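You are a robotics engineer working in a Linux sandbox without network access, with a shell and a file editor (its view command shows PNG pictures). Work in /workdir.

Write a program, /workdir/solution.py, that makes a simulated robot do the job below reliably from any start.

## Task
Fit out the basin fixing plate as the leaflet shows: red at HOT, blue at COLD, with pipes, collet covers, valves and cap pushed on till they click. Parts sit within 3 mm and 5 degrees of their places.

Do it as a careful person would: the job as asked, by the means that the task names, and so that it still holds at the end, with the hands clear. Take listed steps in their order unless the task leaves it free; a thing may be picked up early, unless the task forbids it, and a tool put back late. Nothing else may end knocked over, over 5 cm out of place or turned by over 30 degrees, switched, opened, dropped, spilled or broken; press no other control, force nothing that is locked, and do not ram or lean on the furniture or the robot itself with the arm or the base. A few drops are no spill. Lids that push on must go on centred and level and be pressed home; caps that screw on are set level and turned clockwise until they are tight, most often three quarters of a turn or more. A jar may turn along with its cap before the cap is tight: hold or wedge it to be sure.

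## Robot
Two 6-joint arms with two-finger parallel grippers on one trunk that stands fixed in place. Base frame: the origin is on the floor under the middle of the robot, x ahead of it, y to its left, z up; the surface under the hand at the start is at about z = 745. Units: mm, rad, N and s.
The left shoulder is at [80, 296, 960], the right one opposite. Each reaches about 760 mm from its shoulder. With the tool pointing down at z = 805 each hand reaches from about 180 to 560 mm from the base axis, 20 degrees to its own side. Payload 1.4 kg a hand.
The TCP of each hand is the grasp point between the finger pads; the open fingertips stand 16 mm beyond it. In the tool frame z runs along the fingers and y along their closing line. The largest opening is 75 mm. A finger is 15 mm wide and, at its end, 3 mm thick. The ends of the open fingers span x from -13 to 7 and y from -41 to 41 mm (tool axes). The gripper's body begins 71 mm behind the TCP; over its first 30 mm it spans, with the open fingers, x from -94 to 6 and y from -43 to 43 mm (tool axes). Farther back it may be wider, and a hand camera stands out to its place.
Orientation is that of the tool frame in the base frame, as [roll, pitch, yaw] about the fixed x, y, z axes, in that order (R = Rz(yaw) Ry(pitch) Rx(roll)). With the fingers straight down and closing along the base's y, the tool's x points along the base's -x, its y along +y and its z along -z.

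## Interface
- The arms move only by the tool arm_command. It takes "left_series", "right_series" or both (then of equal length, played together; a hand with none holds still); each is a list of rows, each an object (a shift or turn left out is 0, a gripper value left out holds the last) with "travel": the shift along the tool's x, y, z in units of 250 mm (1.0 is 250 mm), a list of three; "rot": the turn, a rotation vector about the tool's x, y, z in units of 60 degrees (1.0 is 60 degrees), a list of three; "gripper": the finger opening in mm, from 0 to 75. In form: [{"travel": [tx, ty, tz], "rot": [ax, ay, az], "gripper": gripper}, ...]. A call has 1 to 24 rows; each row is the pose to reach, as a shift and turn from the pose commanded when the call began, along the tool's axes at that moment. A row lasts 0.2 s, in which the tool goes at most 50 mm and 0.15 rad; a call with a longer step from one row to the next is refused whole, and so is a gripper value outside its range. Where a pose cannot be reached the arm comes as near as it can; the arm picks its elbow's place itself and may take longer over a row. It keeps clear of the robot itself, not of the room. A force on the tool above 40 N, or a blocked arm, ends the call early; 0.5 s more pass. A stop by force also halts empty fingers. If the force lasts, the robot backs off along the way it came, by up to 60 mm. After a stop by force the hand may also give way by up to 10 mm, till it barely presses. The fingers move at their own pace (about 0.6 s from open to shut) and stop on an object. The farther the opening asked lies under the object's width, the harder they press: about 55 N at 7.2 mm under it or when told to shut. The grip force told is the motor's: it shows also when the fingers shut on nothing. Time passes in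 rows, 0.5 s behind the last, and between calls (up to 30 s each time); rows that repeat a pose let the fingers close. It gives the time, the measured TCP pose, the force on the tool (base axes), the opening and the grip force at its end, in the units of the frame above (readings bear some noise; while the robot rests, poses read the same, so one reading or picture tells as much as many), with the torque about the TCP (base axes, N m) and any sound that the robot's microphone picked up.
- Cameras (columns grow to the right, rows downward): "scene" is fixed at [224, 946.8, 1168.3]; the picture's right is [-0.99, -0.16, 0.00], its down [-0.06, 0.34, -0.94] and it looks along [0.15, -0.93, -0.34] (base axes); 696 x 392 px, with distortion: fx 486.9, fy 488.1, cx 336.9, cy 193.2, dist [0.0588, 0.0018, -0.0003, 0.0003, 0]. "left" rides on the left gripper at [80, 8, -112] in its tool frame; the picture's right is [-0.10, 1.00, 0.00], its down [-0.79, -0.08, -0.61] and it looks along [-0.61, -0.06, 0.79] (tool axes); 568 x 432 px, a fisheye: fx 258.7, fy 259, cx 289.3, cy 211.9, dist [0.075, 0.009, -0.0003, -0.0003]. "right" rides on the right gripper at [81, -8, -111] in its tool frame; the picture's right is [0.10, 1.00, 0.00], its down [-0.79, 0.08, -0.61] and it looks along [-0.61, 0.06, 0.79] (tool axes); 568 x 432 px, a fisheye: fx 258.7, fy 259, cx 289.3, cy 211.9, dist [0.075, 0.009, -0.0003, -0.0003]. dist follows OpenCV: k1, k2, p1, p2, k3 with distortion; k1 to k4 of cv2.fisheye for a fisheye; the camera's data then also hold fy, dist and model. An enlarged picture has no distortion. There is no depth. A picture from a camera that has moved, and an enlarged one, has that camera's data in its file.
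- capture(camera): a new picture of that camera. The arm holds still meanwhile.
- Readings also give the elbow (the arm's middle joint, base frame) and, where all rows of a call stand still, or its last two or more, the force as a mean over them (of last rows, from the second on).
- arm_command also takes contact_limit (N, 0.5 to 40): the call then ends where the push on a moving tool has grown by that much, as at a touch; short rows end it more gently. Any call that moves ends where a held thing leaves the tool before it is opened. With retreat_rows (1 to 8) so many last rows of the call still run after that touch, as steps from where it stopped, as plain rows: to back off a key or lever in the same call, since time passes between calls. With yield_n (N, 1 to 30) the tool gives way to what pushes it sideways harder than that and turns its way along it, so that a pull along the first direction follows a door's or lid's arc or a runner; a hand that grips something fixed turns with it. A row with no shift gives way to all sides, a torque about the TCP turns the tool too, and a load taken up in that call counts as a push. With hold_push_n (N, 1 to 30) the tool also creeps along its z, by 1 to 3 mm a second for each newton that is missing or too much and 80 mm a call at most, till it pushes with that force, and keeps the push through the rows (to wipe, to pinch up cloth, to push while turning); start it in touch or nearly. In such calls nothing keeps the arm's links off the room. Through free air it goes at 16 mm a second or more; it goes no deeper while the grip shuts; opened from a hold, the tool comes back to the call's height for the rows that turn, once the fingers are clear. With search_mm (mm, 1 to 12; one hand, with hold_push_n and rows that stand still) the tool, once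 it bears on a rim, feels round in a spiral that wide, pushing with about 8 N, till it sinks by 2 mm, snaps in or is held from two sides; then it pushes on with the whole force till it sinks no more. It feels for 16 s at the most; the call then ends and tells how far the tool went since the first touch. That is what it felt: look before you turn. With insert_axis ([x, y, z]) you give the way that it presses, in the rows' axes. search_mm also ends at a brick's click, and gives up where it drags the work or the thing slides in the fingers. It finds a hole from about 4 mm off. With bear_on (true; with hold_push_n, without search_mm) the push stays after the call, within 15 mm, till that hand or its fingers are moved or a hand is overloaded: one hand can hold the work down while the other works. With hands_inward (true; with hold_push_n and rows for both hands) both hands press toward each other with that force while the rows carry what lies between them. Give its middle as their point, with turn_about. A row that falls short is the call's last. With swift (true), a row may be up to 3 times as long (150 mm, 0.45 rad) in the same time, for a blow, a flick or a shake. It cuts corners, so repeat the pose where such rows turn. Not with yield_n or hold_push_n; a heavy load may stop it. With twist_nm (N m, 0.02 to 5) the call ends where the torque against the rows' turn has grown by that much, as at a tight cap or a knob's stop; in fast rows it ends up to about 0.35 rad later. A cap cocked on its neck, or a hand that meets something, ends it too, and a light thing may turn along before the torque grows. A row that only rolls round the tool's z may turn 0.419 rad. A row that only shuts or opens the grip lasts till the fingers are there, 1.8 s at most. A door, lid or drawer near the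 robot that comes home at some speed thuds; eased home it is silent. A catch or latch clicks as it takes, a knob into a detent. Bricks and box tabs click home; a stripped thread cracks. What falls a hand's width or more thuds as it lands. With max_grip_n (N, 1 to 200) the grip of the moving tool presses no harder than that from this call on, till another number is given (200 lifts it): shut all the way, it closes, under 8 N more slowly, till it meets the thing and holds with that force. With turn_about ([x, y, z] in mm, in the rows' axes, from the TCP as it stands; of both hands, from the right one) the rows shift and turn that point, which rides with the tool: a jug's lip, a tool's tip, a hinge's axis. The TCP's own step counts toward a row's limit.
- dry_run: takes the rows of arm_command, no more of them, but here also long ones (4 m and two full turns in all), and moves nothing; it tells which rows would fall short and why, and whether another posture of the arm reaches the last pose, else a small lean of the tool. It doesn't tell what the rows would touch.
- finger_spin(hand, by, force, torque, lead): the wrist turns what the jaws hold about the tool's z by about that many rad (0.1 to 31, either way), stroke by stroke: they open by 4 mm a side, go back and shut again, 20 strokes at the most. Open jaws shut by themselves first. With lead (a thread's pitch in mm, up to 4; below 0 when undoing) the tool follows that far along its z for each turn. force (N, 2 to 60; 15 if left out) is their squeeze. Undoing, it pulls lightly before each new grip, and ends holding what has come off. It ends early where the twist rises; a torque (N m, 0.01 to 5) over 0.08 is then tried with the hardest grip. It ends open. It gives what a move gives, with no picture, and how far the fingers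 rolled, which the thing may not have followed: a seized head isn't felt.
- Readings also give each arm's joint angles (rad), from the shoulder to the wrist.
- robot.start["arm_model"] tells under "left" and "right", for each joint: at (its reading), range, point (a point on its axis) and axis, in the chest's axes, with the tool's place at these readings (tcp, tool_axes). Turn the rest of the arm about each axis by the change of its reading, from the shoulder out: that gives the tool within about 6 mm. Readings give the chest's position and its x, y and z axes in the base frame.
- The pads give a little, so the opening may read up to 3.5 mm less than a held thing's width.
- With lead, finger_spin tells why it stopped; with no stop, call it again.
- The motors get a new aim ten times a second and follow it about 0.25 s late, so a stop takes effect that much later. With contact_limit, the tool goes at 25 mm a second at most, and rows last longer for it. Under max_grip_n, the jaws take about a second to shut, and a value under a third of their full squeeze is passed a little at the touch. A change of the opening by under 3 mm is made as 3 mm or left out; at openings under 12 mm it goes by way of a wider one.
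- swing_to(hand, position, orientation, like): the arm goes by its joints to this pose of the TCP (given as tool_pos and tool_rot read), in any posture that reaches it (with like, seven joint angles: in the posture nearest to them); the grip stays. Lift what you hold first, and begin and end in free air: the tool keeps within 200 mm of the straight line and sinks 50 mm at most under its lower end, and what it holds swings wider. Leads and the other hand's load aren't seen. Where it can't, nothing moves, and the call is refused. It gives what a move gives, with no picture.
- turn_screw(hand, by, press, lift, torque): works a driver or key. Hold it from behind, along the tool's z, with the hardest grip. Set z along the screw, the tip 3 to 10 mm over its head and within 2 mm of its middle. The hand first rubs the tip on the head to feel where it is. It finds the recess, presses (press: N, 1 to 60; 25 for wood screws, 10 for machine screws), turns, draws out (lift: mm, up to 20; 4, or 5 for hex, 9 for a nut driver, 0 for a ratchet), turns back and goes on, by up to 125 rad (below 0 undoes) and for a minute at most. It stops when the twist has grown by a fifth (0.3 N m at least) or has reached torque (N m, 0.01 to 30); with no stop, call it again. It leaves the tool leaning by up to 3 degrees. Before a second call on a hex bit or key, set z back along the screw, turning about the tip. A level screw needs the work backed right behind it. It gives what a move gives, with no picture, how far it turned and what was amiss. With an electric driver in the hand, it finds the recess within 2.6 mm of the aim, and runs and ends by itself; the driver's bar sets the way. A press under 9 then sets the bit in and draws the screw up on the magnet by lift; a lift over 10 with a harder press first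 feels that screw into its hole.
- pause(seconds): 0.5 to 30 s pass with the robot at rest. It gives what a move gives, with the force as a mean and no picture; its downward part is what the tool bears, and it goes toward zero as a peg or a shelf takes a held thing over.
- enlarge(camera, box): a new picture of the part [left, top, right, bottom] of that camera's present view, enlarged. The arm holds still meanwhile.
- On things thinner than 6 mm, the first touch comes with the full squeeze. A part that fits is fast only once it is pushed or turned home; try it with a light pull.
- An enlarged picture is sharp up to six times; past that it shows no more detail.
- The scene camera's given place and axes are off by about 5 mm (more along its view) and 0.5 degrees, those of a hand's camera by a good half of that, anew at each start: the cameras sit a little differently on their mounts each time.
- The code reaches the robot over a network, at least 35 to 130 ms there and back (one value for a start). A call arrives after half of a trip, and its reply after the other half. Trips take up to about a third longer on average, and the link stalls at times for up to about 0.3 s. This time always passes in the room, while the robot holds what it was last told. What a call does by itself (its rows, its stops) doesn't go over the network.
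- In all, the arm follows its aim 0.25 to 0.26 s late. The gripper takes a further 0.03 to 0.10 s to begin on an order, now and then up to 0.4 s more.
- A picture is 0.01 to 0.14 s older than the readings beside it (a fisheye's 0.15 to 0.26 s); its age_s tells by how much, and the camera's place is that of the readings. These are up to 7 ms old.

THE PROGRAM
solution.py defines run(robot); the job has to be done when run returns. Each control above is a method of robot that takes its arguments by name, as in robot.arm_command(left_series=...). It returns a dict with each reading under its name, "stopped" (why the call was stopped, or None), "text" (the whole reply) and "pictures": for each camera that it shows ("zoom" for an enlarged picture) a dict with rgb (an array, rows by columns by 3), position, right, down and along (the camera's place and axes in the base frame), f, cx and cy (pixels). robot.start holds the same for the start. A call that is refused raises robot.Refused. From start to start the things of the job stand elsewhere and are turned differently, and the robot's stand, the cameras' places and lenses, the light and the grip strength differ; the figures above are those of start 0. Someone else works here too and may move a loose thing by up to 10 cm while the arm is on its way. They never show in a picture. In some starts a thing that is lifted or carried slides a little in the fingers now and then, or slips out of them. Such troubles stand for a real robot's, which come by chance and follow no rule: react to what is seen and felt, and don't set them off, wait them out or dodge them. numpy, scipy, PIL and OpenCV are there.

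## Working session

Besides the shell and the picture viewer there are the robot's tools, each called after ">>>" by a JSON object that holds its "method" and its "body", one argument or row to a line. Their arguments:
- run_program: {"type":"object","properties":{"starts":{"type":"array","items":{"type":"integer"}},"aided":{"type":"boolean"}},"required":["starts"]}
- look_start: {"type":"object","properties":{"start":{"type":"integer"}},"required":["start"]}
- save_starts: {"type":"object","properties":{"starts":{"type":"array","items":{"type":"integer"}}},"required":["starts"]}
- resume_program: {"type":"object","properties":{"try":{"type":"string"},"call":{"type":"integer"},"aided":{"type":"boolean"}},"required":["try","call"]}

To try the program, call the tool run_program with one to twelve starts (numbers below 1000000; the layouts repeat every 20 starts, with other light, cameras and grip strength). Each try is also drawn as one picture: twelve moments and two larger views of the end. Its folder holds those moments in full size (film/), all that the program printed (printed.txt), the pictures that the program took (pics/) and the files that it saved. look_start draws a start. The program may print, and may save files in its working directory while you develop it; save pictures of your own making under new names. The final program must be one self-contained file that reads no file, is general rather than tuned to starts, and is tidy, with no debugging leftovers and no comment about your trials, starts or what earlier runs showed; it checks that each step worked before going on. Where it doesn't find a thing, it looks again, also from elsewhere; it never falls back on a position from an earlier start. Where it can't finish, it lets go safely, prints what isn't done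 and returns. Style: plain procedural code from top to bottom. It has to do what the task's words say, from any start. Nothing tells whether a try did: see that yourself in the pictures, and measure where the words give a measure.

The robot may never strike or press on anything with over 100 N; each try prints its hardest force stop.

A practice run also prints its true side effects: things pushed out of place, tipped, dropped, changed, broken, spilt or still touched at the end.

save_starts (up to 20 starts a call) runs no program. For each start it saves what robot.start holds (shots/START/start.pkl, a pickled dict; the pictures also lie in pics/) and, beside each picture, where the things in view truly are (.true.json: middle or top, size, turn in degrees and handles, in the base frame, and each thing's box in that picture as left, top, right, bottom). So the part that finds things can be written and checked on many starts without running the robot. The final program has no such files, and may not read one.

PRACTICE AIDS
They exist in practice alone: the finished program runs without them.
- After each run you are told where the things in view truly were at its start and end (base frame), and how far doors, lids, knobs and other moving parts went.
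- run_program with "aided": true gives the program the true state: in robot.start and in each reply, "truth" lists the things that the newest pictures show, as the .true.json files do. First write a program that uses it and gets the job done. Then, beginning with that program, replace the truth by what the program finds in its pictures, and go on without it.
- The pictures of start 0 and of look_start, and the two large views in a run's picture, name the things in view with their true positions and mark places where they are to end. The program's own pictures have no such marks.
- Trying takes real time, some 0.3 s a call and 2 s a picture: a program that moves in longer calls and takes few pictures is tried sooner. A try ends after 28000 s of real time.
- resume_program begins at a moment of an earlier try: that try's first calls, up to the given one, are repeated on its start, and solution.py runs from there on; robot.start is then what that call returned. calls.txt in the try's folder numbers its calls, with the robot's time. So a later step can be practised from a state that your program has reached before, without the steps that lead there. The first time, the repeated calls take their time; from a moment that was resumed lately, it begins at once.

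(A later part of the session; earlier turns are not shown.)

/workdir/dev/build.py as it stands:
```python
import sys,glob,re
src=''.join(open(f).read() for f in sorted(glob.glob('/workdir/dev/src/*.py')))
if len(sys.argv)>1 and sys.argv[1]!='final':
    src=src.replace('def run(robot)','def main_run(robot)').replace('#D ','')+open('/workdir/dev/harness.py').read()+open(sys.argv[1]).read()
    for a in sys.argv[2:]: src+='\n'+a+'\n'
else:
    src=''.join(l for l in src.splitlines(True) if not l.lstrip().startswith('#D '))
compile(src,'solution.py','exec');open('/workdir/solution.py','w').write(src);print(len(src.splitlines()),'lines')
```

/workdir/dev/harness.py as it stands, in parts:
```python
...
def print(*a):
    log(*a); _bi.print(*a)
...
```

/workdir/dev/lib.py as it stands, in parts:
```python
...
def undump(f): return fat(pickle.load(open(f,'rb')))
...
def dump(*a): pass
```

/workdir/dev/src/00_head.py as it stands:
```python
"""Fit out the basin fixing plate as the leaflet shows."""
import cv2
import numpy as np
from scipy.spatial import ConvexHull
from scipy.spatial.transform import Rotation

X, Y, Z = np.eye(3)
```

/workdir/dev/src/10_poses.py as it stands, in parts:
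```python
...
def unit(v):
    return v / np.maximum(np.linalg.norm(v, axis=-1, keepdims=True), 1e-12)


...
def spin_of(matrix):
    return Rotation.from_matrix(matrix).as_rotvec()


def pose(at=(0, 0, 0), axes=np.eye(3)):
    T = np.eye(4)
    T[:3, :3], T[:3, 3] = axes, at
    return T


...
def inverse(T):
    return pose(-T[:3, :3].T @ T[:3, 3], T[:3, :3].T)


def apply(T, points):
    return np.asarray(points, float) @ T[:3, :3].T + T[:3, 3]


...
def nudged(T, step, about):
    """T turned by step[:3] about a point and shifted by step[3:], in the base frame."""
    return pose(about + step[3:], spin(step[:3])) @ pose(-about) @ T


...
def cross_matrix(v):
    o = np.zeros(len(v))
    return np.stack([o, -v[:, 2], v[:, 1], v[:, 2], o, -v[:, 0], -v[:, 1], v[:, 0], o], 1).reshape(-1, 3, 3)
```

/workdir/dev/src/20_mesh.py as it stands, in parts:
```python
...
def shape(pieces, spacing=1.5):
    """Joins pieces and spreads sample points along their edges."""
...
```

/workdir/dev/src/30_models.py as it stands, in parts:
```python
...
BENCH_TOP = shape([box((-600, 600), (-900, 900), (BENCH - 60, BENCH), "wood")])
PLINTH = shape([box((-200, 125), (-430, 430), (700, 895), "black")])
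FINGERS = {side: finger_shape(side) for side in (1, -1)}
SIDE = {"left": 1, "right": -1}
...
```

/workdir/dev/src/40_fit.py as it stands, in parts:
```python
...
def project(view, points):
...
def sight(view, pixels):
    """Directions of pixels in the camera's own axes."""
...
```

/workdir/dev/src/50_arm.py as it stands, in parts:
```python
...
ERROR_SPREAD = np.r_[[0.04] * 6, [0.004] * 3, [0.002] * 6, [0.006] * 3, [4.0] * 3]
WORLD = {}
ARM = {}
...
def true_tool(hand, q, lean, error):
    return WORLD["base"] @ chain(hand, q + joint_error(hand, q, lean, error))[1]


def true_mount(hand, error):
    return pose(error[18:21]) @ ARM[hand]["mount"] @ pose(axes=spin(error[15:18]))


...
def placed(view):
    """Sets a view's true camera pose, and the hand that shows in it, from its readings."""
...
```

```bash
cd /workdir && cat dev/ba.py dev/ba3.py dev/dims3.py; sed -i 's/PLINTH = shape(\[box((-200, 125), (-430, 430), (700, 895), "black")\])/PLINTH = shape([box((-200, 168), (-500, 500), (700, 895), "black")])/' dev/src/30_models.py; python3 dev/build.py dev/t_cal.py
```

```text
import sys,pickle,glob,json,numpy as np,cv2
from scipy.spatial.transform import Rotation as Rot
from scipy.optimize import least_squares
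from scipy.sparse import lil_matrix
np.set_printoptions(precision=2,suppress=True,linewidth=200)
run=sys.argv[1]
L=pickle.load(open(run+'/log.pkl','rb'))
fs=sorted(f for f in glob.glob(run+'/pics/*.png') if ('left' in f or 'right' in f) and '000_' not in f)
caps=[(i,kw['camera'],r) for i,(n,kw,r) in enumerate(L) if n=='capture' and kw['camera']!='scene']
assert len(fs)==len(caps)
def rays(c,uv):
    x=(uv-[c['cx'],c['cy']])/[c['f'],c['fy']]; d=np.linalg.norm(x,axis=1); th=d.copy(); k=c['dist']
    for _ in range(8): th=d/(1+k[0]*th**2+k[1]*th**4+k[2]*th**6+k[3]*th**8)
    return np.c_[x/d[:,None]*np.sin(th)[:,None],np.cos(th)]
sift=cv2.SIFT_create(4000,contrastThreshold=0.012)
V=[]
for f,(i,h,r) in zip(fs,caps):
    c=r['pictures'][h]; im=cv2.imread(f); g=cv2.cvtColor(im,cv2.COLOR_BGR2GRAY)
    m=np.full(g.shape,255,np.uint8)
    cv2.fillPoly(m,[np.array([[228,160],[245,180],[245,290],[340,290],[345,165],[370,165],[480,290],[420,431],[170,431],[110,285]])],0)
    kp,de=sift.detectAndCompute(g,m); uv=np.array([k.pt for k in kp])
    de=np.sqrt(de/de.sum(1,keepdims=True))
    V.append(dict(h=h,c=c,R=np.stack([c['right'],c['down'],c['along']],1),p=c['position'],b=rays(c,uv),de=de,rd=L[i-1][2],f=f))
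par={}
def find(a):
    while par.setdefault(a,a)!=a: a=par[a]
    return a
bf=cv2.BFMatcher()
for i in range(len(V)):
    for j in range(i):
        if np.linalg.norm(V[i]['p']-V[j]['p'])>330: continue
        ms=[m for m,n in bf.knnMatch(V[i]['de'],V[j]['de'],k=2) if m.distance<0.75*n.distance]
        if len(ms)<25: continue
        a=np.array([m.queryIdx for m in ms]);b=np.array([m.trainIdx for m in ms])
        A=V[i]['b'][a];B=V[j]['b'][b]
        E,inl=cv2.findEssentialMat(A[:,:2]/A[:,2:],B[:,:2]/B[:,2:],np.eye(3),cv2.RANSAC,0.999,0.004)
        if inl is None or inl.sum()<20: continue
        for x,y in zip(a[inl[:,0]>0],b[inl[:,0]>0]): par[find((i,x))]=find((j,y))
T={}
for k in list(par): T.setdefault(find(k),[]).append(k)
T=[t for t in T.values() if len(t)>=3 and len(set(i for i,_ in t))==len(t)]
X=[];obs=[]
for t in T:
    A=np.zeros((3,3));b=np.zeros(3);ds=[]
    for i,k in t:
        d=V[i]['R']@V[i]['b'][k];M=np.eye(3)-np.outer(d,d);A+=M;b+=M@V[i]['p'];ds.append(d)
    if np.linalg.eigvalsh(A)[0]<0.03: continue
    x=np.linalg.solve(A,b)
    if max(np.linalg.norm(d-(x-V[i]['p'])/np.linalg.norm(x-V[i]['p'])) for d,(i,k) in zip(ds,t))>0.15: continue
    obs+=[(i,len(X),*V[i]['b'][k]) for i,k in t];X.append(x)
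X=np.array(X);obs=np.array(obs);ci=obs[:,0].astype(int);pi=obs[:,1].astype(int);B=obs[:,2:];n=len(V)
print(len(X),len(obs),np.bincount(ci))
R=np.array([v['R'] for v in V]);P=np.array([v['p'] for v in V]);P0=P.copy()
def hat(v):
    z=np.zeros(len(v));return np.stack([z,-v[:,2],v[:,1],v[:,2],z,-v[:,0],-v[:,1],v[:,0],z],1).reshape(-1,3,3)
for it in range(40):
    d=X[pi]-P[ci];r=np.linalg.norm(d,axis=1);u=d/r[:,None];m=np.einsum('nij,nj->ni',R[ci],B)
    e=(u-m)*260;s=max(0.4,20*0.75**it);w=1/(1+(e**2).sum(1)/s**2)**(1 if it<15 else 2)
    JX=260*(np.eye(3)-u[:,:,None]*u[:,None])/r[:,None,None];JC=np.concatenate([260*hat(m),-JX],2)
    U=np.zeros((n,6,6));gc=np.zeros((n,6));Vv=np.zeros((len(X),3,3))+1e-5*np.eye(3);gx=np.zeros((len(X),3));W=np.zeros((n,6,len(X),3))
    np.add.at(U,ci,w[:,None,None]*JC.transpose(0,2,1)@JC);np.add.at(gc,ci,w[:,None]*np.einsum('nij,ni->nj',JC,e))
    np.add.at(Vv,pi,w[:,None,None]*JX.transpose(0,2,1)@JX);np.add.at(gx,pi,w[:,None]*np.einsum('nij,ni->nj',JX,e))
    W[ci,:,pi,:]=w[:,None,None]*JC.transpose(0,2,1)@JX
    U[:,3:,3:]+=np.eye(3)*1e-2;gc[:,3:]+=1e-2*(P-P0);U+=1e-3*np.eye(6)
    Vi=np.linalg.inv(Vv);W=W.reshape(6*n,len(X),3);Y=np.einsum('apj,pjk->apk',W,Vi).reshape(6*n,-1);W=W.reshape(6*n,-1)
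    from scipy.linalg import block_diag
    dc=-np.linalg.solve(block_diag(*U)-Y@W.T,gc.ravel()-Y@gx.ravel());dx=-np.einsum('pjk,pk->pj',Vi,gx+(W.T@dc).reshape(-1,3))
    dc=dc.reshape(n,6);R=Rot.from_rotvec(dc[:,:3]).as_matrix()@R;P=P+dc[:,3:];X=X+dx
print('median err',np.median(np.linalg.norm(e,axis=1)))
good=np.bincount(pi,w>0.3)>=3
pickle.dump(dict(R=R,P=P,X=X[good],V=[{k:v[k] for k in('h','c','R','p','rd','f')} for v in V]),open(run+'/ba.pkl','wb'))
import sys,pickle,numpy as np
sys.path.insert(0,'dev')
from kin import *
from scipy.optimize import least_squares
np.set_printoptions(precision=2,suppress=True,linewidth=200)
D=pickle.load(open(sys.argv[1]+'/ba.pkl','rb'));R=D['R2'];P=D['P2'];V=D['V']
def fk(hand,q,full=False):
    s=1 if hand=='left' else -1
    A=Rz(-s*q[0]);o=np.array([60,300*s,960.]);ax=[np.array([0,0,-s])];pt=[o]
    o=o+A@[20,0,0];ax.append(A[:,1]);pt.append(o);A=A@Ry(q[1]);o=o+A@[0,0,264];ax.append(A[:,1]);pt.append(o)
    A=A@Ry(q[2]-np.pi/2);o=o+A@[245,0,60];ax.append(A[:,1]);pt.append(o);A=A@Ry(q[3]);o=o+A@[74,0,0];ax.append(s*A[:,2]);pt.append(o)
    A=A@Rz(s*(q[4]-np.pi/2))@np.array([[0,0,1],[0,1,0],[-1,0,0.]])@Rz(-s*q[5]);ax.append(-s*A[:,2]);pt.append(o)
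    p=o+A@[44,0,166.3]
    return (p,A,np.array(ax),np.array(pt)) if full else (p,A)
M={}
for h in('left','right'):
    a=[];b=[]
    for v in V:
        if v['h']!=h: continue
        tp=np.array(v['rd'][h+'_tool_pos']);tR=Rot.from_euler('xyz',v['rd'][h+'_tool_rot']).as_matrix()
        a.append(tR.T@(v['p']-tp));b.append(tR.T@v['R'])
    M[h]=(np.mean(a,0),Rot.from_matrix(np.array(b)).mean().as_matrix());print(h,M[h][0],np.std(a,0),np.degrees(np.std((Rot.from_matrix(np.array(b))*Rot.from_matrix(M[h][1]).inv()).as_rotvec(),0)))
for v in V:
    h=v['h'];tR=Rot.from_matrix(v['R']).as_matrix()@M[h][1].T;v['q']=ik(h,v['p']-tR@M[h][0],tR)[0]
    p,A,ax,pt=fk(h,v['q'],True)
    com=[(pt[1]+pt[2])/2,(pt[2]+pt[3])/2,(pt[3]+pt[4])/2,pt[4],pt[4]+A@[0,0,70]];ms=[1.4,1.0,0.45,0.35,0.7]
    v['g']=np.array([sum(ax[j]@np.cross(c-pt[j],[0,0,-9.8*m])/1000 for c,m in list(zip(com,ms))[max(j-1,0):]) for j in range(6)])
    F=np.array(v['rd'][h+'_mean force']);Tq=np.array(v['rd'][h+'_ft_torque'])
    v['tau']=np.array([ax[j]@(np.cross(p-pt[j],F)/1000+Tq) for j in range(6)])
print(np.array([np.r_[v['q']-np.delete(v['rd'][v['h']+'_joint angles'],2)]*1000 for v in V]).std(0))
def res(x,mode):
    S=Rot.from_rotvec(x[:3]).as_matrix();out=[]
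    for v,r,p in zip(V,R,P):
        h=v['h'];y=x[7:31] if h=='left' else x[31:55]
        q=v['q']+y[:6]+(mode>0)*y[12:18]*v['g']+(mode>1)*y[18:24]*np.tanh(v['tau']/np.array([.3,.3,.3,.05,.05,.05]))
        tp,A=fk(h,q);cp=tp+A@(M[h][0]+y[6:9]);cR=A@Rot.from_rotvec(y[9:12]).as_matrix()@M[h][1]
        pp=S@(p-[450,0,757])*(1+x[6])+[450,0,757]+x[3:6]
        out.append(np.r_[(pp-cp),Rot.from_matrix(S@r@cR.T).as_rotvec()*57.3*3])
    pr=np.r_[np.ones(6)*.04,np.ones(3)*2,np.ones(3)*.006,np.ones(6)*.005,np.ones(6)*.005]
    return np.r_[np.ravel(out)/0.3,x[7:]/np.r_[pr,pr],x[:2]/.002,x[5]/1]
for mode in range(3):
    s=least_squares(res,np.zeros(55),args=(mode,));e=s.fun[:6*len(V)].reshape(-1,6)*.3*[1,1,1,1/3,1/3,1/3]
    print('mode',mode,'rms',e.std(0),'sim',s.x[:3]*57.3,s.x[3:6],s.x[6]*100)
    for y in (s.x[7:31],s.x[31:]): print('  off',y[:6]*57.3,'cam',y[6:9],y[9:12]*57.3,'comp',y[12:18]*57.3,'bl',y[18:]*57.3)
print(np.c_[e,[v['tau'] for v in V]])
from dims2 import *
from dims1 import pts
def valve(d):
    g=type('o',(),d);O=pose((0,0,g.oz))@turn(Y,-90)
    return [lathe([(8,1),(8,0),(g.r,0),(g.r,g.z1),(g.r2,g.z2),(0,g.z2)],'c'),band(g.r,[g.seam]),rod(g.sr,g.z2,g.h0,'c'),
      lathe([(0,g.h0),(g.hr-1,g.h0),(g.hr,g.h0+1),(g.hr,g.h1),(g.hr2,63),(0,63)],'r'),rod(g.ro,11,g.ol,'c',O),rod(g.nr,g.n0,g.n1,'c',O@turn(Z,g.ph),6)]
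def ring(R,H):
    def f(d):
        g=type('o',(),d);return [lathe([(g.b,1),(g.b,0),(R,0),(R,g.z),(g.r,H),(g.b,H),(g.b,H-1)],'c')]
    return f
def cap(d):
    g=type('o',(),d);return [lathe([(16,1),(16,0),(g.R,0),(g.R,g.z),(g.r,20),(0,20)],'c')]
def waste(d):
    g=type('o',(),d);return [tube(g.b,16,0,85,'c',foot=g.f,shoulder=g.s),band(16,[g.m0,g.m1])]
def pipe(d):
    g=type('o',(),d);return [tube(g.b,7.5,0,95,'c',foot=.8,shoulder=g.s),band(7.5,[g.m0,g.m1])]
def cup(d):
    g=type('o',(),d);return [tube(g.b,g.r,0,g.h,'c')]
def peg(d):
    g=type('o',(),d);return [lathe([(0,0),(g.R,0),(g.R,g.z),(g.r,g.h),(0,g.h)],'c')]
def lying(c,az,half,roll=0,tilt=90): return pose(c)@turn(Z,az)@turn(Y,tilt)@turn(Z,roll)@pose((0,0,-half))
jobs=[(valve,dict(oz=30,r=13,z1=42,r2=9,z2=45,seam=20,sr=5,h0=49,hr=16.7,h1=60.5,hr2=14,ro=7.5,ol=29,nr=10,n0=19,n1=25,ph=0),[(4,pose((540,-315,757))),(8,pose((490,-215,757))),(15,pose((490,-365,757))),(15,lying((326,247,759.5),55,31.5,-90,85))]),
(ring(25,12),dict(b=9,z=8.5,r=21),[(4,pose((504,352,757))),(4,pose((327,28,745))),(8,pose((470,503,757))),(15,pose((514,220,757)))]),
(ring(28,11),dict(b=17.3,z=8.5,r=25),[(4,pose((449,-181,757))),(8,pose((467,-286,757))),(15,pose((496,-449,757)))]),
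(ring(15,10),dict(b=8.3,z=8.5,r=13.5),[(4,pose((474,-298,757))),(4,pose((336,113,745))),(8,pose((432,-112,757))),(8,pose((281,183,745))),(15,pose((300,-277,745)))]),
(cap,dict(R=20.3,z=18,r=18.5),[(4,pose((615,-351,757))),(8,pose((573,-300,757))),(15,pose((609,-406,757)))]),
(waste,dict(b=14,f=1,s=1,m0=28,m1=30),[(8,lying((550,-195,773),-66,42.5)),(15,pose((580,-295,760)))]),
(pipe,dict(b=5.3,s=.8,m0=22,m1=24),[(4,pose((530,210,760))),(8,pose((480,310,760))),(15,pose((480,160,760)))]),
(cup,dict(b=17.5,r=21.5,h=16),[(4,pose((630,-245,757))),(8,pose((580,-145,757)))]),
(peg,dict(R=6.7,z=14,r=5,h=16),[(4,pose((465,290,757))),(8,pose((415,390,757)))])]
ims=[]
for f,d,inst in jobs:
    keys=list(d);inst=[[min(V[s],key=lambda c:np.linalg.norm(project(c,T[:3,3])-[348,195])),T,T] for s,T in inst]
    for it,bl in enumerate([2,2,1.5,1.5,1,1,1,.7,.7,.5,.5,.4,.4,.3,.3,.3]):
        S=shape(f(d),.7);dP=np.stack([(pts(f({**d,k:d[k]+.01}),S)-S['points'])/.01 for k in keys],2)
        n=len(keys)+6*len(inst);H=np.eye(n);gr=np.zeros(n)
        for j,(v,T,T0) in enumerate(inst):
            i=visible_edges(v,S,T,most=2000);W=apply(T,S['points'][i]);px,nr,G=edge_lines(v,W,S['along'][i]@T[:3,:3].T);sc=np.linalg.norm(G,axis=1)
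            off,w=edge_offsets(v,px,nr,np.maximum(bl*sc,.8));J=np.zeros((len(i),n));J[:,:len(keys)]=np.einsum('ni,nik->nk',G@T[:3,:3],dP[i])*(it>3)
            a=len(keys)+6*j;J[:,a:a+6]=np.c_[np.cross(W-T[:3,3],G),G];H+=J.T@(w[:,None]*J);gr+=J.T@(w*off)
            pr=np.array([1e7*(T0[2,2]>.9)+1e3]*2+[1e3,0,0,1e3]);H[a:a+6,a:a+6]+=np.diag(pr);gr[a:a+6]+=pr*np.r_[spin_of(T0[:3,:3]@T[:3,:3].T),T0[:3,3]-T[:3,3]]
        x=np.linalg.solve(H,gr)
        for k,e in zip(keys,x): d[k]+=e
        for j,st in enumerate(inst): st[1]=nudged(st[1],x[len(keys)+6*j:][:6],st[1][:3,3])
    print({k:round(float(v),1) for k,v in d.items()})
    for v,T,_ in inst[:1]+(inst[-1:] if f in(valve,waste) else []):
        u,w=project(v,apply(T,S['middle']))[0].astype(int);im=np.pad(overlay(v,[(S,T)]),((200,200),(200,200),(0,0)));ims.append(im[w+60:w+340,u+60:u+340])
montage(ims,4)
644 lines
```

>>> {"method": "run_program", "body": {
  "starts": [0,4,8],
  "aided": true
}}

```text
start 0: the program ran to its end; ended at 197 s after 101 calls; force stops 0; side effects: none; picture: runs/008_start0/film.png
truly, at the start (base frame, mm): chrome pipe rose middle [493.0, 310.0, 763.0], turned -81.0 degrees; chrome pipe rose middle [408.0, 193.0, 763.0], turned -177.0 degrees; moisture board patch middle [590.0, 360.0, 779.0], turned -90.0 degrees; waste pipe collar middle [441.0, -110.0, 762.0], turned 96.0 degrees; hot tail pipe middle [480.0, 260.0, 807.0], turned -90.0 degrees; hot collet cover middle [461.0, -200.0, 762.0], turned -144.0 degrees; hot stop valve middle [347.0, 352.0, 763.0], turned -94.0 degrees; cold tail pipe middle [595.0, -120.0, 807.0], turned -90.0 degrees; cold collet cover middle [298.0, 201.0, 750.0], turned -66.0 degrees; cold stop valve middle [504.0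, -308.0, 771.0], turned -58.0 degrees; waste tail pipe middle [608.0, -161.0, 773.0], turned -116.0 degrees; waste test cap middle [567.0, -249.0, 767.0], turned 144.0 degrees; basin fixing plate middle [530.0, 70.0, 798.0], turned -90.0 degrees; basin tails board middle [510.0, 70.0, 762.0], turned -90.0 degrees
truly, at the end (base frame, mm): chrome pipe rose middle [493.0, 310.0, 763.0], turned -81.0 degrees; chrome pipe rose middle [408.0, 193.0, 763.0], turned -177.0 degrees; moisture board patch middle [590.0, 360.0, 779.0], turned -90.0 degrees; waste pipe collar middle [441.0, -110.0, 762.0], turned 96.0 degrees; hot tail pipe middle [480.0, 260.0, 807.0], turned -90.0 degrees; hot collet cover middle [461.0, -200.0, 762.0], turned -144.0 degrees; hot stop valve middle [347.0, 352.0, 763.0], turned -94.0 degrees; cold tail pipe middle [595.0, -120.0, 807.0], turned -90.0 degrees; cold collet cover middle [298.0, 201.0, 750.0], turned -66.0 degrees; cold stop valve middle [504.0, -308.0, 771.0], turned -58.0 degrees; waste tail pipe middle [608.0, -161.0, 773.0], turned -116.0 degrees; waste test cap middle [567.0, -249.0, 767.0], turned 144.0 degrees

start 4: the program ran to its end; ended at 198 s after 101 calls; force stops 0; side effects: none; picture: runs/008_start4/film.png
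truly, at the start (base frame, mm): chrome pipe rose middle [504.0, 352.0, 763.0], turned -163.0 degrees; chrome pipe rose middle [327.0, 28.0, 751.0], turned 166.0 degrees; moisture board patch middle [640.0, 310.0, 779.0], turned -90.0 degrees; waste pipe collar middle [449.0, -181.0, 762.0], turned 122.0 degrees; hot tail pipe middle [530.0, 210.0, 807.0], turned -90.0 degrees; hot collet cover middle [474.0, -298.0, 762.0], turned 141.0 degrees; hot stop valve middle [420.0, 263.0, 769.0], turned -134.0 degrees; cold tail pipe middle [645.0, -170.0, 807.0], turned -90.0 degrees; cold collet cover middle [336.0, 113.0, 750.0], turned 170.0 degrees; cold stop valve middle [534.0, -315.0, 788.0], turned -90.0 degrees; waste tail pipe middle [670.0, -281.0, 773.0], turned -80.0 degrees; waste test cap middle [615.0, -351.0, 767.0], turned -50.0 degrees; basin tails board middle [560.0, 20.0, 762.0], turned -90.0 degrees; basin fixing plate middle [580.0, 20.0, 798.0], turned -90.0 degrees
truly, at the end (base frame, mm): chrome pipe rose middle [504.0, 352.0, 763.0], turned -163.0 degrees; chrome pipe rose middle [327.0, 28.0, 751.0], turned 166.0 degrees; moisture board patch middle [640.0, 310.0, 779.0], turned -90.0 degrees; waste pipe collar middle [449.0, -181.0, 762.0], turned 122.0 degrees; hot tail pipe middle [530.0, 210.0, 807.0], turned -90.0 degrees; hot collet cover middle [474.0, -298.0, 762.0], turned 141.0 degrees; hot stop valve middle [420.0, 263.0, 769.0], turned -134.0 degrees; cold tail pipe middle [645.0, -170.0, 807.0], turned -90.0 degrees; cold collet cover middle [336.0, 113.0, 750.0], turned 170.0 degrees; cold stop valve middle [534.0, -315.0, 788.0], turned -90.0 degrees; waste tail pipe middle [670.0, -281.0, 773.0], turned -80.0 degrees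; waste test cap middle [615.0, -351.0, 767.0], turned -50.0 degrees

start 8: the program ran to its end; ended at 193 s after 101 calls; force stops 0; side effects: none; picture: runs/008_start8/film.png
truly, at the start (base frame, mm): chrome pipe rose middle [470.0, 503.0, 763.0], turned -56.0 degrees; chrome pipe rose middle [355.0, -46.0, 758.0], turned 96.0 degrees; moisture board patch middle [590.0, 410.0, 779.0], turned -90.0 degrees; waste pipe collar middle [467.0, -286.0, 762.0], turned 92.0 degrees; hot tail pipe middle [480.0, 310.0, 807.0], turned -90.0 degrees; hot collet cover middle [432.0, -112.0, 762.0], turned 121.0 degrees; hot stop valve middle [403.0, 365.0, 771.0], turned 28.0 degrees; cold tail pipe middle [595.0, -70.0, 807.0], turned -90.0 degrees; cold collet cover middle [281.0, 183.0, 750.0], turned 167.0 degrees; cold stop valve middle [484.0, -215.0, 788.0], turned -90.0 degrees; waste tail pipe middle [550.0, -195.0, 773.0], turned -153.0 degrees; waste test cap middle [573.0, -300.0, 767.0], turned -150.0 degrees; basin fixing plate middle [530.0, 120.0, 798.0], turned -90.0 degrees; basin tails board middle [510.0, 120.0, 762.0], turned -90.0 degrees
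truly, at the end (base frame, mm): chrome pipe rose middle [470.0, 503.0, 763.0], turned -56.0 degrees; chrome pipe rose middle [355.0, -46.0, 758.0], turned 96.0 degrees; moisture board patch middle [590.0, 410.0, 779.0], turned -90.0 degrees; waste pipe collar middle [467.0, -286.0, 762.0], turned 92.0 degrees; hot tail pipe middle [480.0, 310.0, 807.0], turned -90.0 degrees; hot collet cover middle [432.0, -112.0, 762.0], turned 121.0 degrees; hot stop valve middle [403.0, 365.0, 771.0], turned 28.0 degrees; cold tail pipe middle [595.0, -70.0, 807.0], turned -90.0 degrees; cold collet cover middle [281.0, 183.0, 750.0], turned 167.0 degrees; cold stop valve middle [484.0, -215.0, 788.0], turned -90.0 degrees; waste tail pipe middle [550.0, -195.0, 773.0], turned -153.0 degrees; waste test cap middle [573.0, -300.0, 767.0], turned -150.0 degrees
```

```bash
cd /workdir && cut -c1-220 runs/008_start4/log.txt | head -60; tail -1 runs/008_start4/log.txt; ls runs/008_start4 runs/008_start4/pics | head -20
```

```text
[4 12s] left 0.23 err [ -3.2  11.6  11.8  -2.3 -22.5  14.9] lag [  2.7  13.4 -16.7   9.6  10.1   1.1] [ 1.  1. -1.  1. -1.  1.] [-2.  -3.6 -5.9]
[6 16s] left 0.47 err [ 1.1 -1.6 -6.5  3.5 24.1 -5.9] lag [ -6.4  15.  -10.2 -16.    8.    7. ] [-1.  1. -1. -1.  1.  1.] [-0.3  3.8  1.5]
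[9 23s] left 0.44 err [ -5.2   3.3   3.   -6.   -0.8 -12. ] lag [  6.8 -24.4 -13.3 -10.    8.8  -5. ] [ 1.  1. -1. -1.  1. -1.] [ 0.9  2.5 -2. ]
[11 26s] left 0.3 err [ 3.5 -8.7 11.3 -3.  -6.3  8.4] lag [  3.3  23.7 -24.6  14.9  -6.9  10.6] [ 1.  1. -1.  1. -1.  1.] [-2.4 -2.5  0.9]
[13 29s] left 0.44 err [ -2.1  21.2 -30.1  15.7   1.7  -7.7] lag [  5.4 -33.5  25.6 -22.8  -8.5  -5.7] [ 1. -1.  1. -1. -1. -1.] [ 3.8  0.  -1.6]
[15 32s] left 0.42 err [  2.5 -10.5  21.6 -19.4   3.9  11. ] lag [ -5.1 -23.  -16.2  18.6 -12.4   7.3] [-1. -1.  1.  1. -1.  1.] [-1.  -0.6 -1. ]
[17 36s] left 0.38 err [-1.7 -4.7  2.2  2.7 -0.4 -9.1] lag [  4.6 -18.3   1.6  15.9   9.9  -7.6] [ 1. -1.  1.  1.  1. -1.] [-0.1  1.2  1.3]
[20 44s] left 0.79 err [ 3.3 -6.2 -4.5  0.9 -3.8  7. ] lag [ -6.7 -12.2   6.1  -7.   -8.2   9.3] [-1. -1.  1. -1. -1.  1.] [ 1.1 -2.4  3.1]
[22 48s] left 0.73 err [-3.  15.6 -0.3  4.5 -3.3 -9.9] lag [ -3.7   8.3 -13.6 -11.5  17.1  -4.7] [-1.  1. -1. -1.  1. -1.] [-1.4  1.4 -5.2]
[24 51s] left 0.53 err [  7.1 -14.4 -11.4   7.2   8.2   3.2] lag [-10.9 -13.3  17.8   7.8 -13.1  -7.9] [-1. -1.  1.  1. -1. -1.] [-0.  -0.5  6.3]
[26 55s] left 0.44 err [-7.1  3.1 16.3 -1.3 -4.8  1.1] lag [  4.2  19.6 -18.4 -12.9  -8.3  -9. ] [ 1.  1. -1. -1. -1. -1.] [-2.2  4.3 -7.1]
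[28 59s] left 0.38 err [-2.3  2.7 -2.6  2.3  2.4 -3. ] lag [  6.6 -19.2 -15.8   6.8  11.4  -6.1] [ 1. -1. -1.  1.  1. -1.] [ 0.9  1.1 -0.3]
[30 62s] left 0.44 err [ -0.4   8.3 -11.8  -2.4  -1.7   7.7] lag [ -1.1 -27.5  -4.  -12.8  -9.   10.2] [-1. -1. -1. -1. -1.  1.] [ 3.1 -0.6 -0.2]
[33 70s] left 0.79 err [ 0.7 -6.7 -4.1  6.3 -2.4 -0.4] lag [  6.2 -20.8  20.1 -19.   -6.6  10.7] [ 1. -1.  1. -1. -1.  1.] [ 0.1 -0.7  2.9]
[35 75s] left 0.3 err [ 6.7 -2.2 10.1 -3.   8.  -2. ] lag [ -8.5  17.4 -10.    6.    7.5 -11.3] [-1.  1. -1.  1.  1. -1.] [-2.  -1.2 -1.7]
[37 77s] left 0.42 err [-2.8 10.9 -6.8  0.4  0.7  4.2] lag [  2.4 -29.5  16.8 -16.4 -15.2   8.5] [ 1. -1.  1. -1. -1.  1.] [ 1.8  0.5 -2.8]
[39 82s] left 0.53 err [  3.2 -17.9  -2.2  -2.6  -3.4 -10.2] lag [ -8.9 -11.7  19.    8.1  10.2  -5.3] [-1. -1.  1.  1.  1. -1.] [ 0.3 -0.9  4.8]
[41 86s] left 0.23 err [-2.3  9.5 14.6  1.3  3.6  9.7] lag [ -6.5  14.8 -15.6   6.9   6.7   9. ] [-1.  1. -1.  1.  1.  1.] [-4.   0.5 -5.8]
[43 89s] left 0.73 err [-1.7 -5.3 -8.1 -1.7 -4.4  1. ] lag [  3.2 -15.9  12.6 -13.4  11.1   8. ] [ 1. -1.  1. -1.  1.  1.] [ 2.7 -1.1  4. ]
[45 93s] left 0.47 err [-0.3  2.9  4.4  3.5 -2.3 -1.6] lag [ -4.5  17.2 -11.9   5.   -8.7   9.7] [-1.  1. -1.  1. -1.  1.] [-2.1 -0.9 -2.3]
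[54 106s] right 0.23 err [-16.4  14.9   1.3   1.5 -20.7  -8.4] lag [  9.6  15.2 -12.6   8.    3.8  12.9] [ 1.  1. -1.  1. -1.  1.] [-0.9 -2.1 -4.6]
[56 110s] right 0.47 err [ 7.5 -4.7  3.4 -1.2 19.1  3.1] lag [ -5.9  19.9 -16.  -12.7   6.7   9.8] [-1.  1. -1. -1.  1.  1.] [-0.4  0.2  0.4]
[59 116s] right 0.44 err [-5.5  1.2  6.  -6.1 -0.9 -4.4] lag [  7.6 -17.3 -22.   -6.7   7.6  -9.9] [ 1.  1. -1. -1.  1. -1.] [-0.  -2.4 -2. ]
[61 120s] right 0.3 err [ 1.5 -0.8 -5.7  6.3 -2.4  4.5] lag [  6.1  20.7 -16.3   9.  -12.    9.6] [ 1.  1. -1.  1. -1.  1.] [-0.5  1.2  1.8]
[63 123s] right 0.44 err [ 1.4 15.3 -7.2 -3.3  1.7 -3.1] lag [  4.7 -30.6  10.9  -9.6 -13.7 -11.3] [ 1. -1.  1. -1. -1. -1.] [ 1.7  1.2 -4.8]
[65 126s] right 0.42 err [ 2.6 -7.6 14.2 -1.5  0.1  5.6] lag [ -5.9 -23.1 -23.3  13.9 -13.8   7.1] [-1. -1. -1.  1. -1.  1.] [-3.4 -0.1 -0.7]
[67 130s] right 0.38 err [ -4.7   6.9 -16.5   4.4  -3.1  -4.8] lag [  6.9 -29.9  13.2   9.5  11.3 -12.1] [ 1. -1.  1.  1.  1. -1.] [3.3 0.6 1.3]
[70 138s] right 0.79 err [ 5.5 -5.5 -4.2  0.3 -1.2  1.8] lag [ -6.6 -24.4  17.4 -12.8  -9.6  10.1] [-1. -1.  1. -1. -1.  1.] [0.8 2.4 2.7]
[72 142s] right 0.73 err [ 1.2 -9.3 17.3 -5.8  1.  -3. ] lag [ -7.9 -15.2 -19.9  -7.   11.4 -10.9] [-1. -1. -1. -1.  1. -1.] [-3.3 -1.  -1.7]
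[74 145s] right 0.53 err [ 2.1 -9.9 -6.9 -0.9  3.8  0.5] lag [-10.   -5.3   7.   15.9 -14.5 -11.4] [-1. -1.  1.  1. -1. -1.] [ 1.2 -0.1  4.4]
[76 149s] right 0.44 err [-7.9  9.6  5.5 11.4 -0.3 -2.8] lag [  5.9  21.2 -18.5   4.5   7.8  -8.5] [ 1.  1. -1.  1.  1. -1.] [-4.4 -3.8 -5.8]
[78 154s] right 0.53 err [ 4.2 -9.5 -7.5 -9.7 -3.5  4.2] lag [ -6.4  -5.3   9.   -7.9 -10.6  11.3] [-1. -1.  1. -1. -1.  1.] [3.4 1.8 5.1]
[80 158s] right 0.3 err [-4.8  6.5 15.4 -4.   4.1  3.4] lag [  6.5  24.2 -26.4  18.2   7.3   7.9] [ 1.  1. -1.  1.  1.  1.] [-2.1 -3.5 -7. ]
[82 163s] right 0.38 err [ 0.1 13.2 -9.1  3.4 -2.6 -6.4] lag [  6.3 -25.    2.7  14.7   9.9  -9.7] [ 1. -1.  1.  1.  1. -1.] [ 0.8  1.  -2.9]
[84 168s] right 0.23 err [ 5.5  0.1 -8.9  3.8 -0.2  7.6] lag [ -7.2 -25.1  11.7  10.9 -11.9   6.8] [-1. -1.  1.  1. -1.  1.] [1.5 2.  2. ]
[86 172s] right 0.44 err [ -5.1  -5.3   4.    4.2  -1.4 -11.7] lag [  5.9  16.1 -12.3 -15.2 -10.5  -5.6] [ 1.  1. -1. -1. -1. -1.] [-0.2 -3.4  0.8]
[88 175s] right 0.73 err [  1.6   5.7 -11.   -1.6  -5.9  11.9] lag [ -3.6 -25.6  18.7   8.4  17.4   6.5] [-1. -1.  1.  1.  1.  1.] [3.  3.1 1.1]
[90 179s] right 0.79 err [-0.5 -4.9  6.2  2.5  7.6 -1.3] lag [  4.8 -20.7  12.5   5.9 -12.2   7.9] [ 1. -1.  1.  1. -1.  1.] [-1.6 -2.2 -0.5]
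[92 184s] right 0.42 err [ 0.7 -1.4  2.1 -0.3  6.2 -1.4] lag [  4.1  16.7  -9.6   6.2 -18.4 -14.7] [ 1.  1. -1.  1. -1. -1.] [ 0.  -0.8 -0.3]
[94 189s] right 0.47 err [ 5.2  4.   3.6 -3.1 -5.   1.6] lag [ -9.1 -23.3   6.8   9.4   8.6   7.6] [-1. -1.  1.  1.  1.  1.] [ 0.4  3.1 -2.3]
[101 198s] real 175 s, waiting 174 s
[101 198s] real 175 s, waiting 174 s
runs/008_start4:
cal.pkl
calls.txt
film
film.png
log.txt
pics
printed.txt
solution.py

runs/008_start4/pics:
000_left.json
000_left.png
000_right.json
000_right.png
000_scene.json
000_scene.png
005_left.json
005_left.png
008_left.json
```

View /workdir/runs/008_start4/film.png

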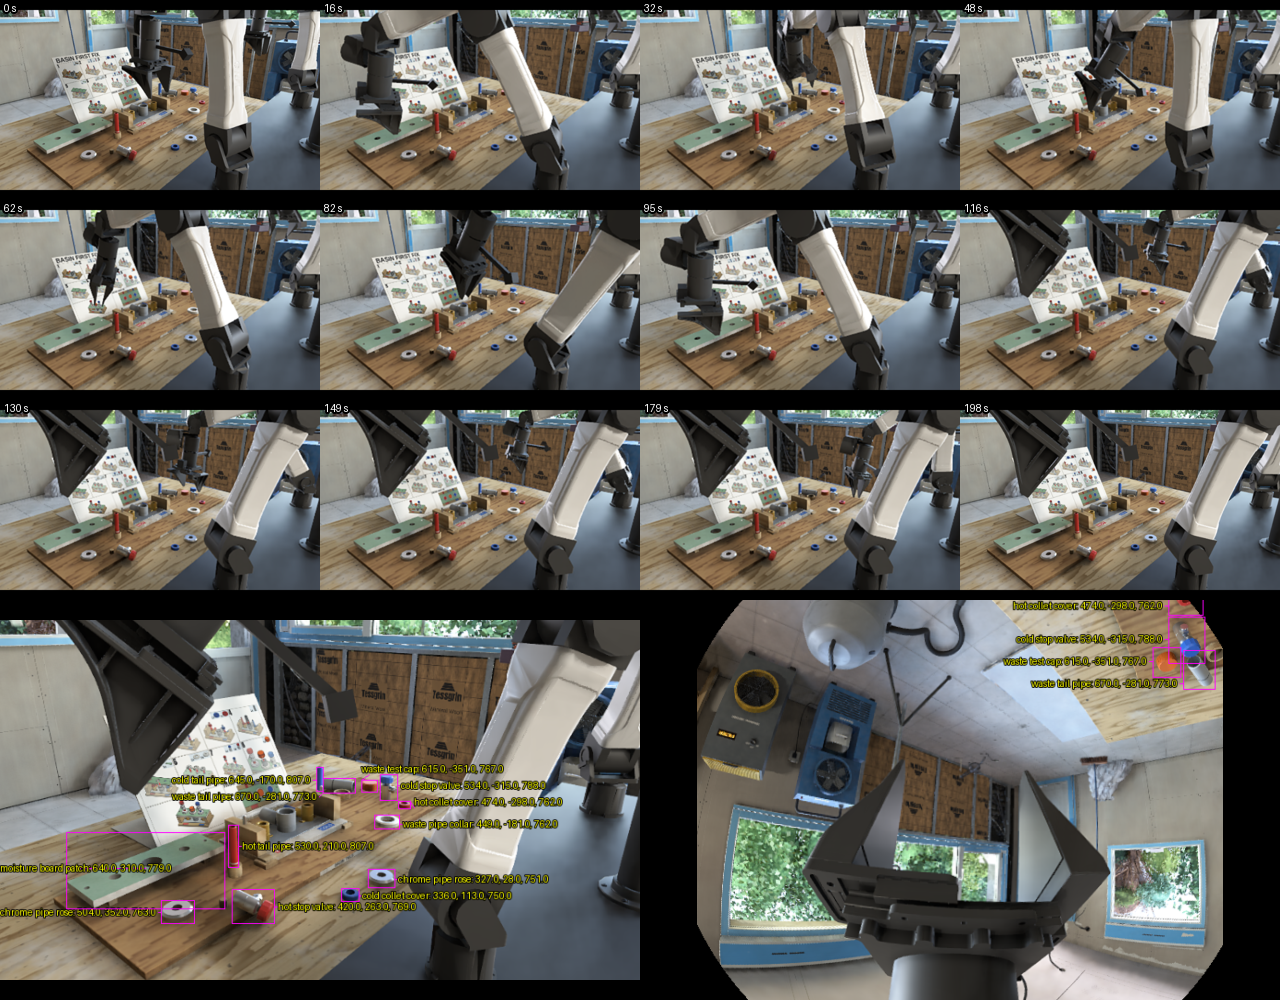

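```bash
cd /workdir && sed -i 's/^from scipy.spatial import ConvexHull/from scipy.linalg import block_diag\nfrom scipy.optimize import least_squares\nfrom scipy.sparse import coo_matrix\nfrom scipy.sparse.csgraph import connected_components\nfrom scipy.spatial import ConvexHull/' dev/src/00_head.py && cat > dev/src/55_calibrate.py <<'EOF'


# ---------------------------------------------------------------- learning the arms' errors from pictures

def free_of_hand(view, margin=6):
    """A mask of the picture without the hand."""
    mask = np.full(view["rgb"].shape[:2], 255, np.uint8)
    for body, T in view["hand"]:
        for hull in body["hulls"]:
            pixels = project(view, apply(T, hull["corners"])).clip(-5000, 5000)
            cv2.fillConvexPoly(mask, cv2.convexHull(pixels.astype(np.int32)), 0)
    mask[view["rgb"].max(2) < 6] = 0
    return cv2.erode(mask, np.ones((2 * margin + 1, 2 * margin + 1), np.uint8))


def features(view):
    grey = cv2.cvtColor(view["rgb"], cv2.COLOR_RGB2GRAY)
    mask = free_of_hand(view)
    grey = cv2.convertScaleAbs(grey, alpha=max(1.0, 200 / np.percentile(grey[mask > 0], 85)))
    spots, looks = cv2.SIFT_create(2500, contrastThreshold=0.012).detectAndCompute(grey, mask)
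    return sight(view, np.array([spot.pt for spot in spots]) - 0.25), np.sqrt(looks / looks.sum(1, keepdims=True))


def tracks(views):
    """Features seen in three views or more: for each sighting its view, its feature and its direction."""
    rays, looks = zip(*[features(view) for view in views])
    first = np.cumsum([0] + [len(r) for r in rays])
    links = []
    for i in range(len(views)):
        for j in range(i):
            likeness = looks[i] @ looks[j].T
            a, b = np.arange(len(likeness)), likeness.argmax(1)
            best = likeness[a, b]
            likeness[a, b] = 0
            a = a[1 - best < 0.6 * (1 - likeness.max(1))]
            a = a[(rays[i][a, 2] > 0.3) & (rays[j][b[a], 2] > 0.3)]
            if len(a) >= 20:
                A, B = rays[i][a], rays[j][b[a]]
                agree = cv2.findEssentialMat(A[:, :2] / A[:, 2:], B[:, :2] / B[:, 2:], np.eye(3), cv2.RANSAC, 0.999, 0.004)[1]
                if agree is not None and agree.sum() >= 15:
                    links.append(np.c_[first[i] + a, first[j] + b[a]][agree[:, 0] > 0])
    links = np.concatenate(links)
    feature = connected_components(coo_matrix((np.ones(len(links)), links.T), (first[-1], first[-1])), directed=False)[1]
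    seen_in = np.searchsorted(first, np.arange(first[-1]), "right") - 1
    count = np.bincount(feature)
    distinct = np.bincount(np.unique(np.c_[feature, seen_in], axis=0)[:, 0])
    keep = ((count >= 3) & (count == distinct))[feature]
    return seen_in[keep], np.unique(feature[keep], return_inverse=True)[1], np.concatenate(rays)[keep]


def summed(index, values):
    total = np.zeros((index.max() + 1,) + values.shape[1:])
    np.add.at(total, index, values)
    return total


def adjust_bundle(views):
    """Camera poses and feature points that agree best with the pictures, and how many features bear out each pose."""
    seen_in, feature, rays = tracks(views)
    axes, places = np.array([v["T"][:3, :3] for v in views]), np.array([v["T"][:3, 3] for v in views])
    aimed = np.einsum("nij,nj->ni", axes[seen_in], rays)
    across = np.eye(3) - aimed[:, :, None] * aimed[:, None]
    spread = summed(feature, across) + 1e-9 * np.eye(3)
    points = np.linalg.solve(spread, summed(feature, across @ places[seen_in, :, None]))[..., 0]
    miss = np.linalg.norm(unit(points[feature] - places[seen_in]) - aimed, axis=1)
    good = (np.linalg.eigvalsh(spread)[:, 0] > 0.02) & (np.bincount(feature, miss > 0.2) == 0)
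    keep = good[feature]
    seen_in, feature, rays, points = seen_in[keep], (np.cumsum(good) - 1)[feature[keep]], rays[keep], points[good]
    count, start = len(views), places
    for step in range(36):
        offset = points[feature] - places[seen_in]
        toward, aimed = unit(offset), np.einsum("nij,nj->ni", axes[seen_in], rays)
        miss = 260 * (toward - aimed)
        weight = (1 + (miss ** 2).sum(1) / max(0.4, 20 * 0.75 ** step) ** 2) ** (-1 if step < 15 else -2)
        by_point = 260 * (np.eye(3) - toward[:, :, None] * toward[:, None]) / np.linalg.norm(offset, axis=1)[:, None, None]
        slope = np.concatenate([260 * cross_matrix(aimed), -by_point, by_point, miss[:, :, None]], 2)
        normal = weight[:, None, None] * slope.transpose(0, 2, 1) @ slope
        cameras, spots = np.zeros((count, 10, 10)), summed(feature, normal)
        np.add.at(cameras, seen_in, normal)
        cameras[:, :6, :6] += np.diag([1, 1, 1, 0.01, 0.01, 0.01])
        cameras[:, 3:6, 9] += 0.01 * (places - start)
        link = np.zeros((count, 6, len(points), 3))
        link[seen_in, :, feature] = normal[:, :6, 6:9]
        give = np.linalg.inv(spots[:, 6:9, 6:9] + 1e-5 * np.eye(3))
        pull = np.einsum("capj,pjk->capk", link, give).reshape(6 * count, -1)
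        link = link.reshape(6 * count, -1)
        move = np.linalg.solve(block_diag(*cameras[:, :6, :6]) - pull @ link.T,
                               pull @ spots[:, 6:9, 9].ravel() - cameras[:, :6, 9].ravel())
        points = points - np.einsum("pjk,pk->pj", give, spots[:, 6:9, 9] + (move @ link).reshape(-1, 3))
        move = move.reshape(count, 6)
        axes, places = Rotation.from_rotvec(move[:, :3]).as_matrix() @ axes, places + move[:, 3:]
    return ([pose(at, R) for at, R in zip(places, axes)], points[np.bincount(feature, weight > 0.3) >= 3],
            np.bincount(seen_in, weight > 0.3, count))


def fit_arms(views, cameras, points, support):
    """Finds the arms' errors that explain the camera poses; returns the points in the same frame and the misfit (mm)."""
    middle, size = np.median(points, axis=0), len(ERROR_SPREAD)

    def carried(x, T):
        return nudged(pose(middle + (T[:3, 3] - middle) * (1 + x[6] / 100), T[:3, :3]), x[:6] * np.repeat([0.01, 1], 3), middle)

    def misfit(x):
        result = [x[7:]]
        for view, T, count in zip(views, cameras, support):
            hand = view["camera"]
            error = x[7:].reshape(2, size)[list(SIDE).index(hand)] * ERROR_SPREAD
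            gap = inverse(true_tool(hand, view["q"], view["lean"], error) @ true_mount(hand, error)) @ carried(x, T)
            result.append(np.r_[gap[:3, 3], 170 * spin_of(gap[:3, :3])] / 0.3 * count / (count + 15))
        return np.concatenate(result)

    fit = least_squares(misfit, np.zeros(7 + 2 * size), loss="soft_l1", f_scale=2.5, max_nfev=30, ftol=1e-4)
    for hand, error in zip(SIDE, fit.x[7:].reshape(2, size)):
        ARM[hand]["error"] = error * ERROR_SPREAD
    for view in views:
        placed(view)
    return np.array([carried(fit.x, pose(p))[:3, 3] for p in points]), 0.3 * np.sqrt(np.mean(fit.fun[2 * size:] ** 2))
EOF
cat > dev/c1.py <<'EOF'
from lib import *
import time
for run in sys.argv[1:]:
    D=undump(run+'/cal.pkl');ARM.update(D['ARM']);WORLD.update(D['WORLD'])
    V=[placed(v) for v in D['views'] if v['fisheye'] is not None]
    t=time.time();C,P,S=adjust_bundle(V);print(run,time.time()-t,len(P),S)
    P2,m=fit_arms(V,C,P,S);print('all',m,time.time()-t)
    for h in SIDE: e=ARM[h]['error'];print(h,'off',np.degrees(e[:6]),'sag',np.degrees(e[6:9]),'play',np.degrees(e[9:15]),'cam',np.degrees(e[15:18]),e[18:])
    full=[v['tool'] for v in V];E={h:ARM[h]['error'] for h in SIDE}
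    pickle.dump(dict(E=E,P=P2,C=C,S=S),open(run+'/fit.pkl','wb'))
    for h in SIDE: ARM[h]['error']=E[h]*0
    sub=[placed(v) for v in V[:10]+V[20:30]]
    t=time.time();C,P,S=adjust_bundle(sub);P2,m=fit_arms(sub,C,P,S);print('sub',m,time.time()-t,len(P),S)
    for h in SIDE: e=ARM[h]['error'];print(h,'off',np.degrees(e[:6]),'sag',np.degrees(e[6:9]),'play',np.degrees(e[9:15]),'cam',np.degrees(e[15:18]),e[18:])
    d=np.array([np.r_[placed(v)['tool'][:3,3]-T[:3,3],np.degrees(spin_of(v['tool'][:3,:3]@T[:3,:3].T))] for v,T in zip(V,full)]);print(d.mean(0),d.std(0))
EOF
python3 dev/c1.py runs/008_start{0,4,8}
```

```text
runs/008_start0 37.98031949996948 2119 [454. 156. 208. 300. 316. 271. 315. 365. 222. 322. 289. 340. 215. 408. 260. 294. 305. 489. 304. 179. 467. 244. 290. 286. 253. 260. 320. 377. 285. 312. 334. 333. 296. 293. 505. 245. 345. 406. 252.
 251.]
all 0.21884730535817867 43.21735858917236
left off [ 0.85  0.29 -0.62 -2.2   0.32 -1.42] sag [0.05 0.02 0.16] play [ 0.14  0.02 -0.01  0.04  0.14  0.06] cam [-0.09 -0.1  -0.01] [ 2.99 -1.34 -1.54]
right off [ 0.13  0.14 -0.21 -1.56  1.57 -0.96] sag [0.05 0.05 0.15] play [0.18 0.05 0.   0.05 0.11 0.04] cam [-0.17 -0.09 -0.08] [-0.39 -0.71 -8.49]
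sub 0.21064834958650774 13.267398834228516 875 [272.  77. 153. 211. 253. 235. 279. 237. 182. 205. 320. 113. 203. 218. 230. 223. 280. 292. 240. 198.]
left off [ 0.92  0.2  -0.83 -2.03  0.36 -1.36] sag [0.05 0.05 0.06] play [0.17 0.02 0.   0.08 0.15 0.06] cam [-0.05 -0.13 -0.04] [ 2.84 -1.19 -1.36]
right off [ 0.1   0.16 -0.27 -1.45  1.59 -0.98] sag [0.05 0.04 0.11] play [ 0.16  0.02 -0.    0.06  0.14  0.06] cam [-0.12 -0.08 -0.07] [-0.16 -0.75 -8.79]
[-0.02 -0.27  0.54 -0.   -0.01 -0.01] [0.22 0.2  0.18 0.03 0.03 0.03]
runs/008_start4 34.33116412162781 1906 [359. 110. 209. 288. 248. 250. 317. 308. 247. 302. 232. 294. 165. 357. 263. 280. 291. 416. 299. 123. 406. 215. 223. 325. 288. 252. 294. 342. 285. 275. 251. 288. 316. 246. 439. 280. 363. 391. 275.
 194.]
all 0.25154526625625745 40.100043296813965
left off [ 1.29 -0.33 -0.04 -2.65  0.86  0.81] sag [0.05 0.01 0.27] play [0.16 0.05 0.03 0.03 0.11 0.04] cam [-0.17  0.16  0.09] [ 2.15  0.74 -2.99]
right off [-1.61 -0.24 -0.06 -0.8  -1.71 -1.77] sag [0.05 0.12 0.19] play [0.17 0.08 0.02 0.   0.15 0.02] cam [-0.24  0.1   0.01] [ 0.47  0.99 -3.36]
sub 0.25099658631582 13.453889608383179 777 [254.  48. 165. 225. 218. 214. 277. 224. 199. 190. 274.  79. 150. 242. 235. 214. 258. 283. 198. 190.]
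left off [ 1.28 -0.22  0.26 -2.73  0.81  0.82] sag [ 0.05 -0.05  0.3 ] play [0.16 0.05 0.03 0.   0.11 0.05] cam [-0.17  0.13  0.06] [ 2.2   0.73 -2.91]
right off [-1.66 -0.31  0.02 -0.76 -1.66 -1.82] sag [0.06 0.11 0.18] play [ 0.15  0.08 -0.01  0.01  0.13  0.01] cam [-0.22  0.11  0.02] [ 0.4   1.06 -2.94]
[ 0.1  -0.31 -0.26 -0.05  0.02 -0.  ] [0.21 0.19 0.38 0.02 0.04 0.02]
runs/008_start8 36.41554570198059 2264 [340. 225. 310. 353. 232. 254. 210. 206. 220. 265. 274. 216. 357. 220. 347. 283. 205. 289. 166. 238. 557. 292. 395. 362. 301. 317. 391. 364. 330. 394. 382. 433. 410. 358. 544. 260. 344. 385. 300.
 290.]
all 0.2108465724765759 42.757965326309204
left off [ 1.49  0.15  0.1  -0.27  2.47 -1.55] sag [0.05 0.04 0.29] play [0.16 0.07 0.01 0.03 0.1  0.05] cam [-0.17  0.03  0.11] [ 1.56 -1.94  2.28]
right off [-1.31  0.1   0.21  1.24 -1.96 -0.35] sag [0.05 0.15 0.29] play [0.17 0.09 0.01 0.01 0.11 0.03] cam [-0.43  0.17  0.07] [ 2.95  2.3  -5.9 ]
sub 0.25243614836816514 13.514832973480225 909 [163. 131. 234. 281. 157. 193. 154. 137. 153. 178. 407. 140. 251. 234. 246. 272. 292. 250. 231. 272.]
left off [ 1.46  0.15  0.33 -0.42  2.43 -1.62] sag [0.06 0.01 0.23] play [ 0.18  0.06  0.   -0.    0.06  0.08] cam [-0.14  0.04  0.12] [ 1.14 -2.16  1.35]
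right off [-1.31 -0.02 -0.11  1.3  -1.88 -0.33] sag [0.06 0.21 0.12] play [ 0.15  0.1  -0.01  0.03  0.11  0.02] cam [-0.36  0.17  0.07] [ 3.14  2.24 -6.22]
[ 0.3  -0.03 -0.04 -0.04 -0.08 -0.04] [0.17 0.18 0.48 0.04 0.05 0.03]
```

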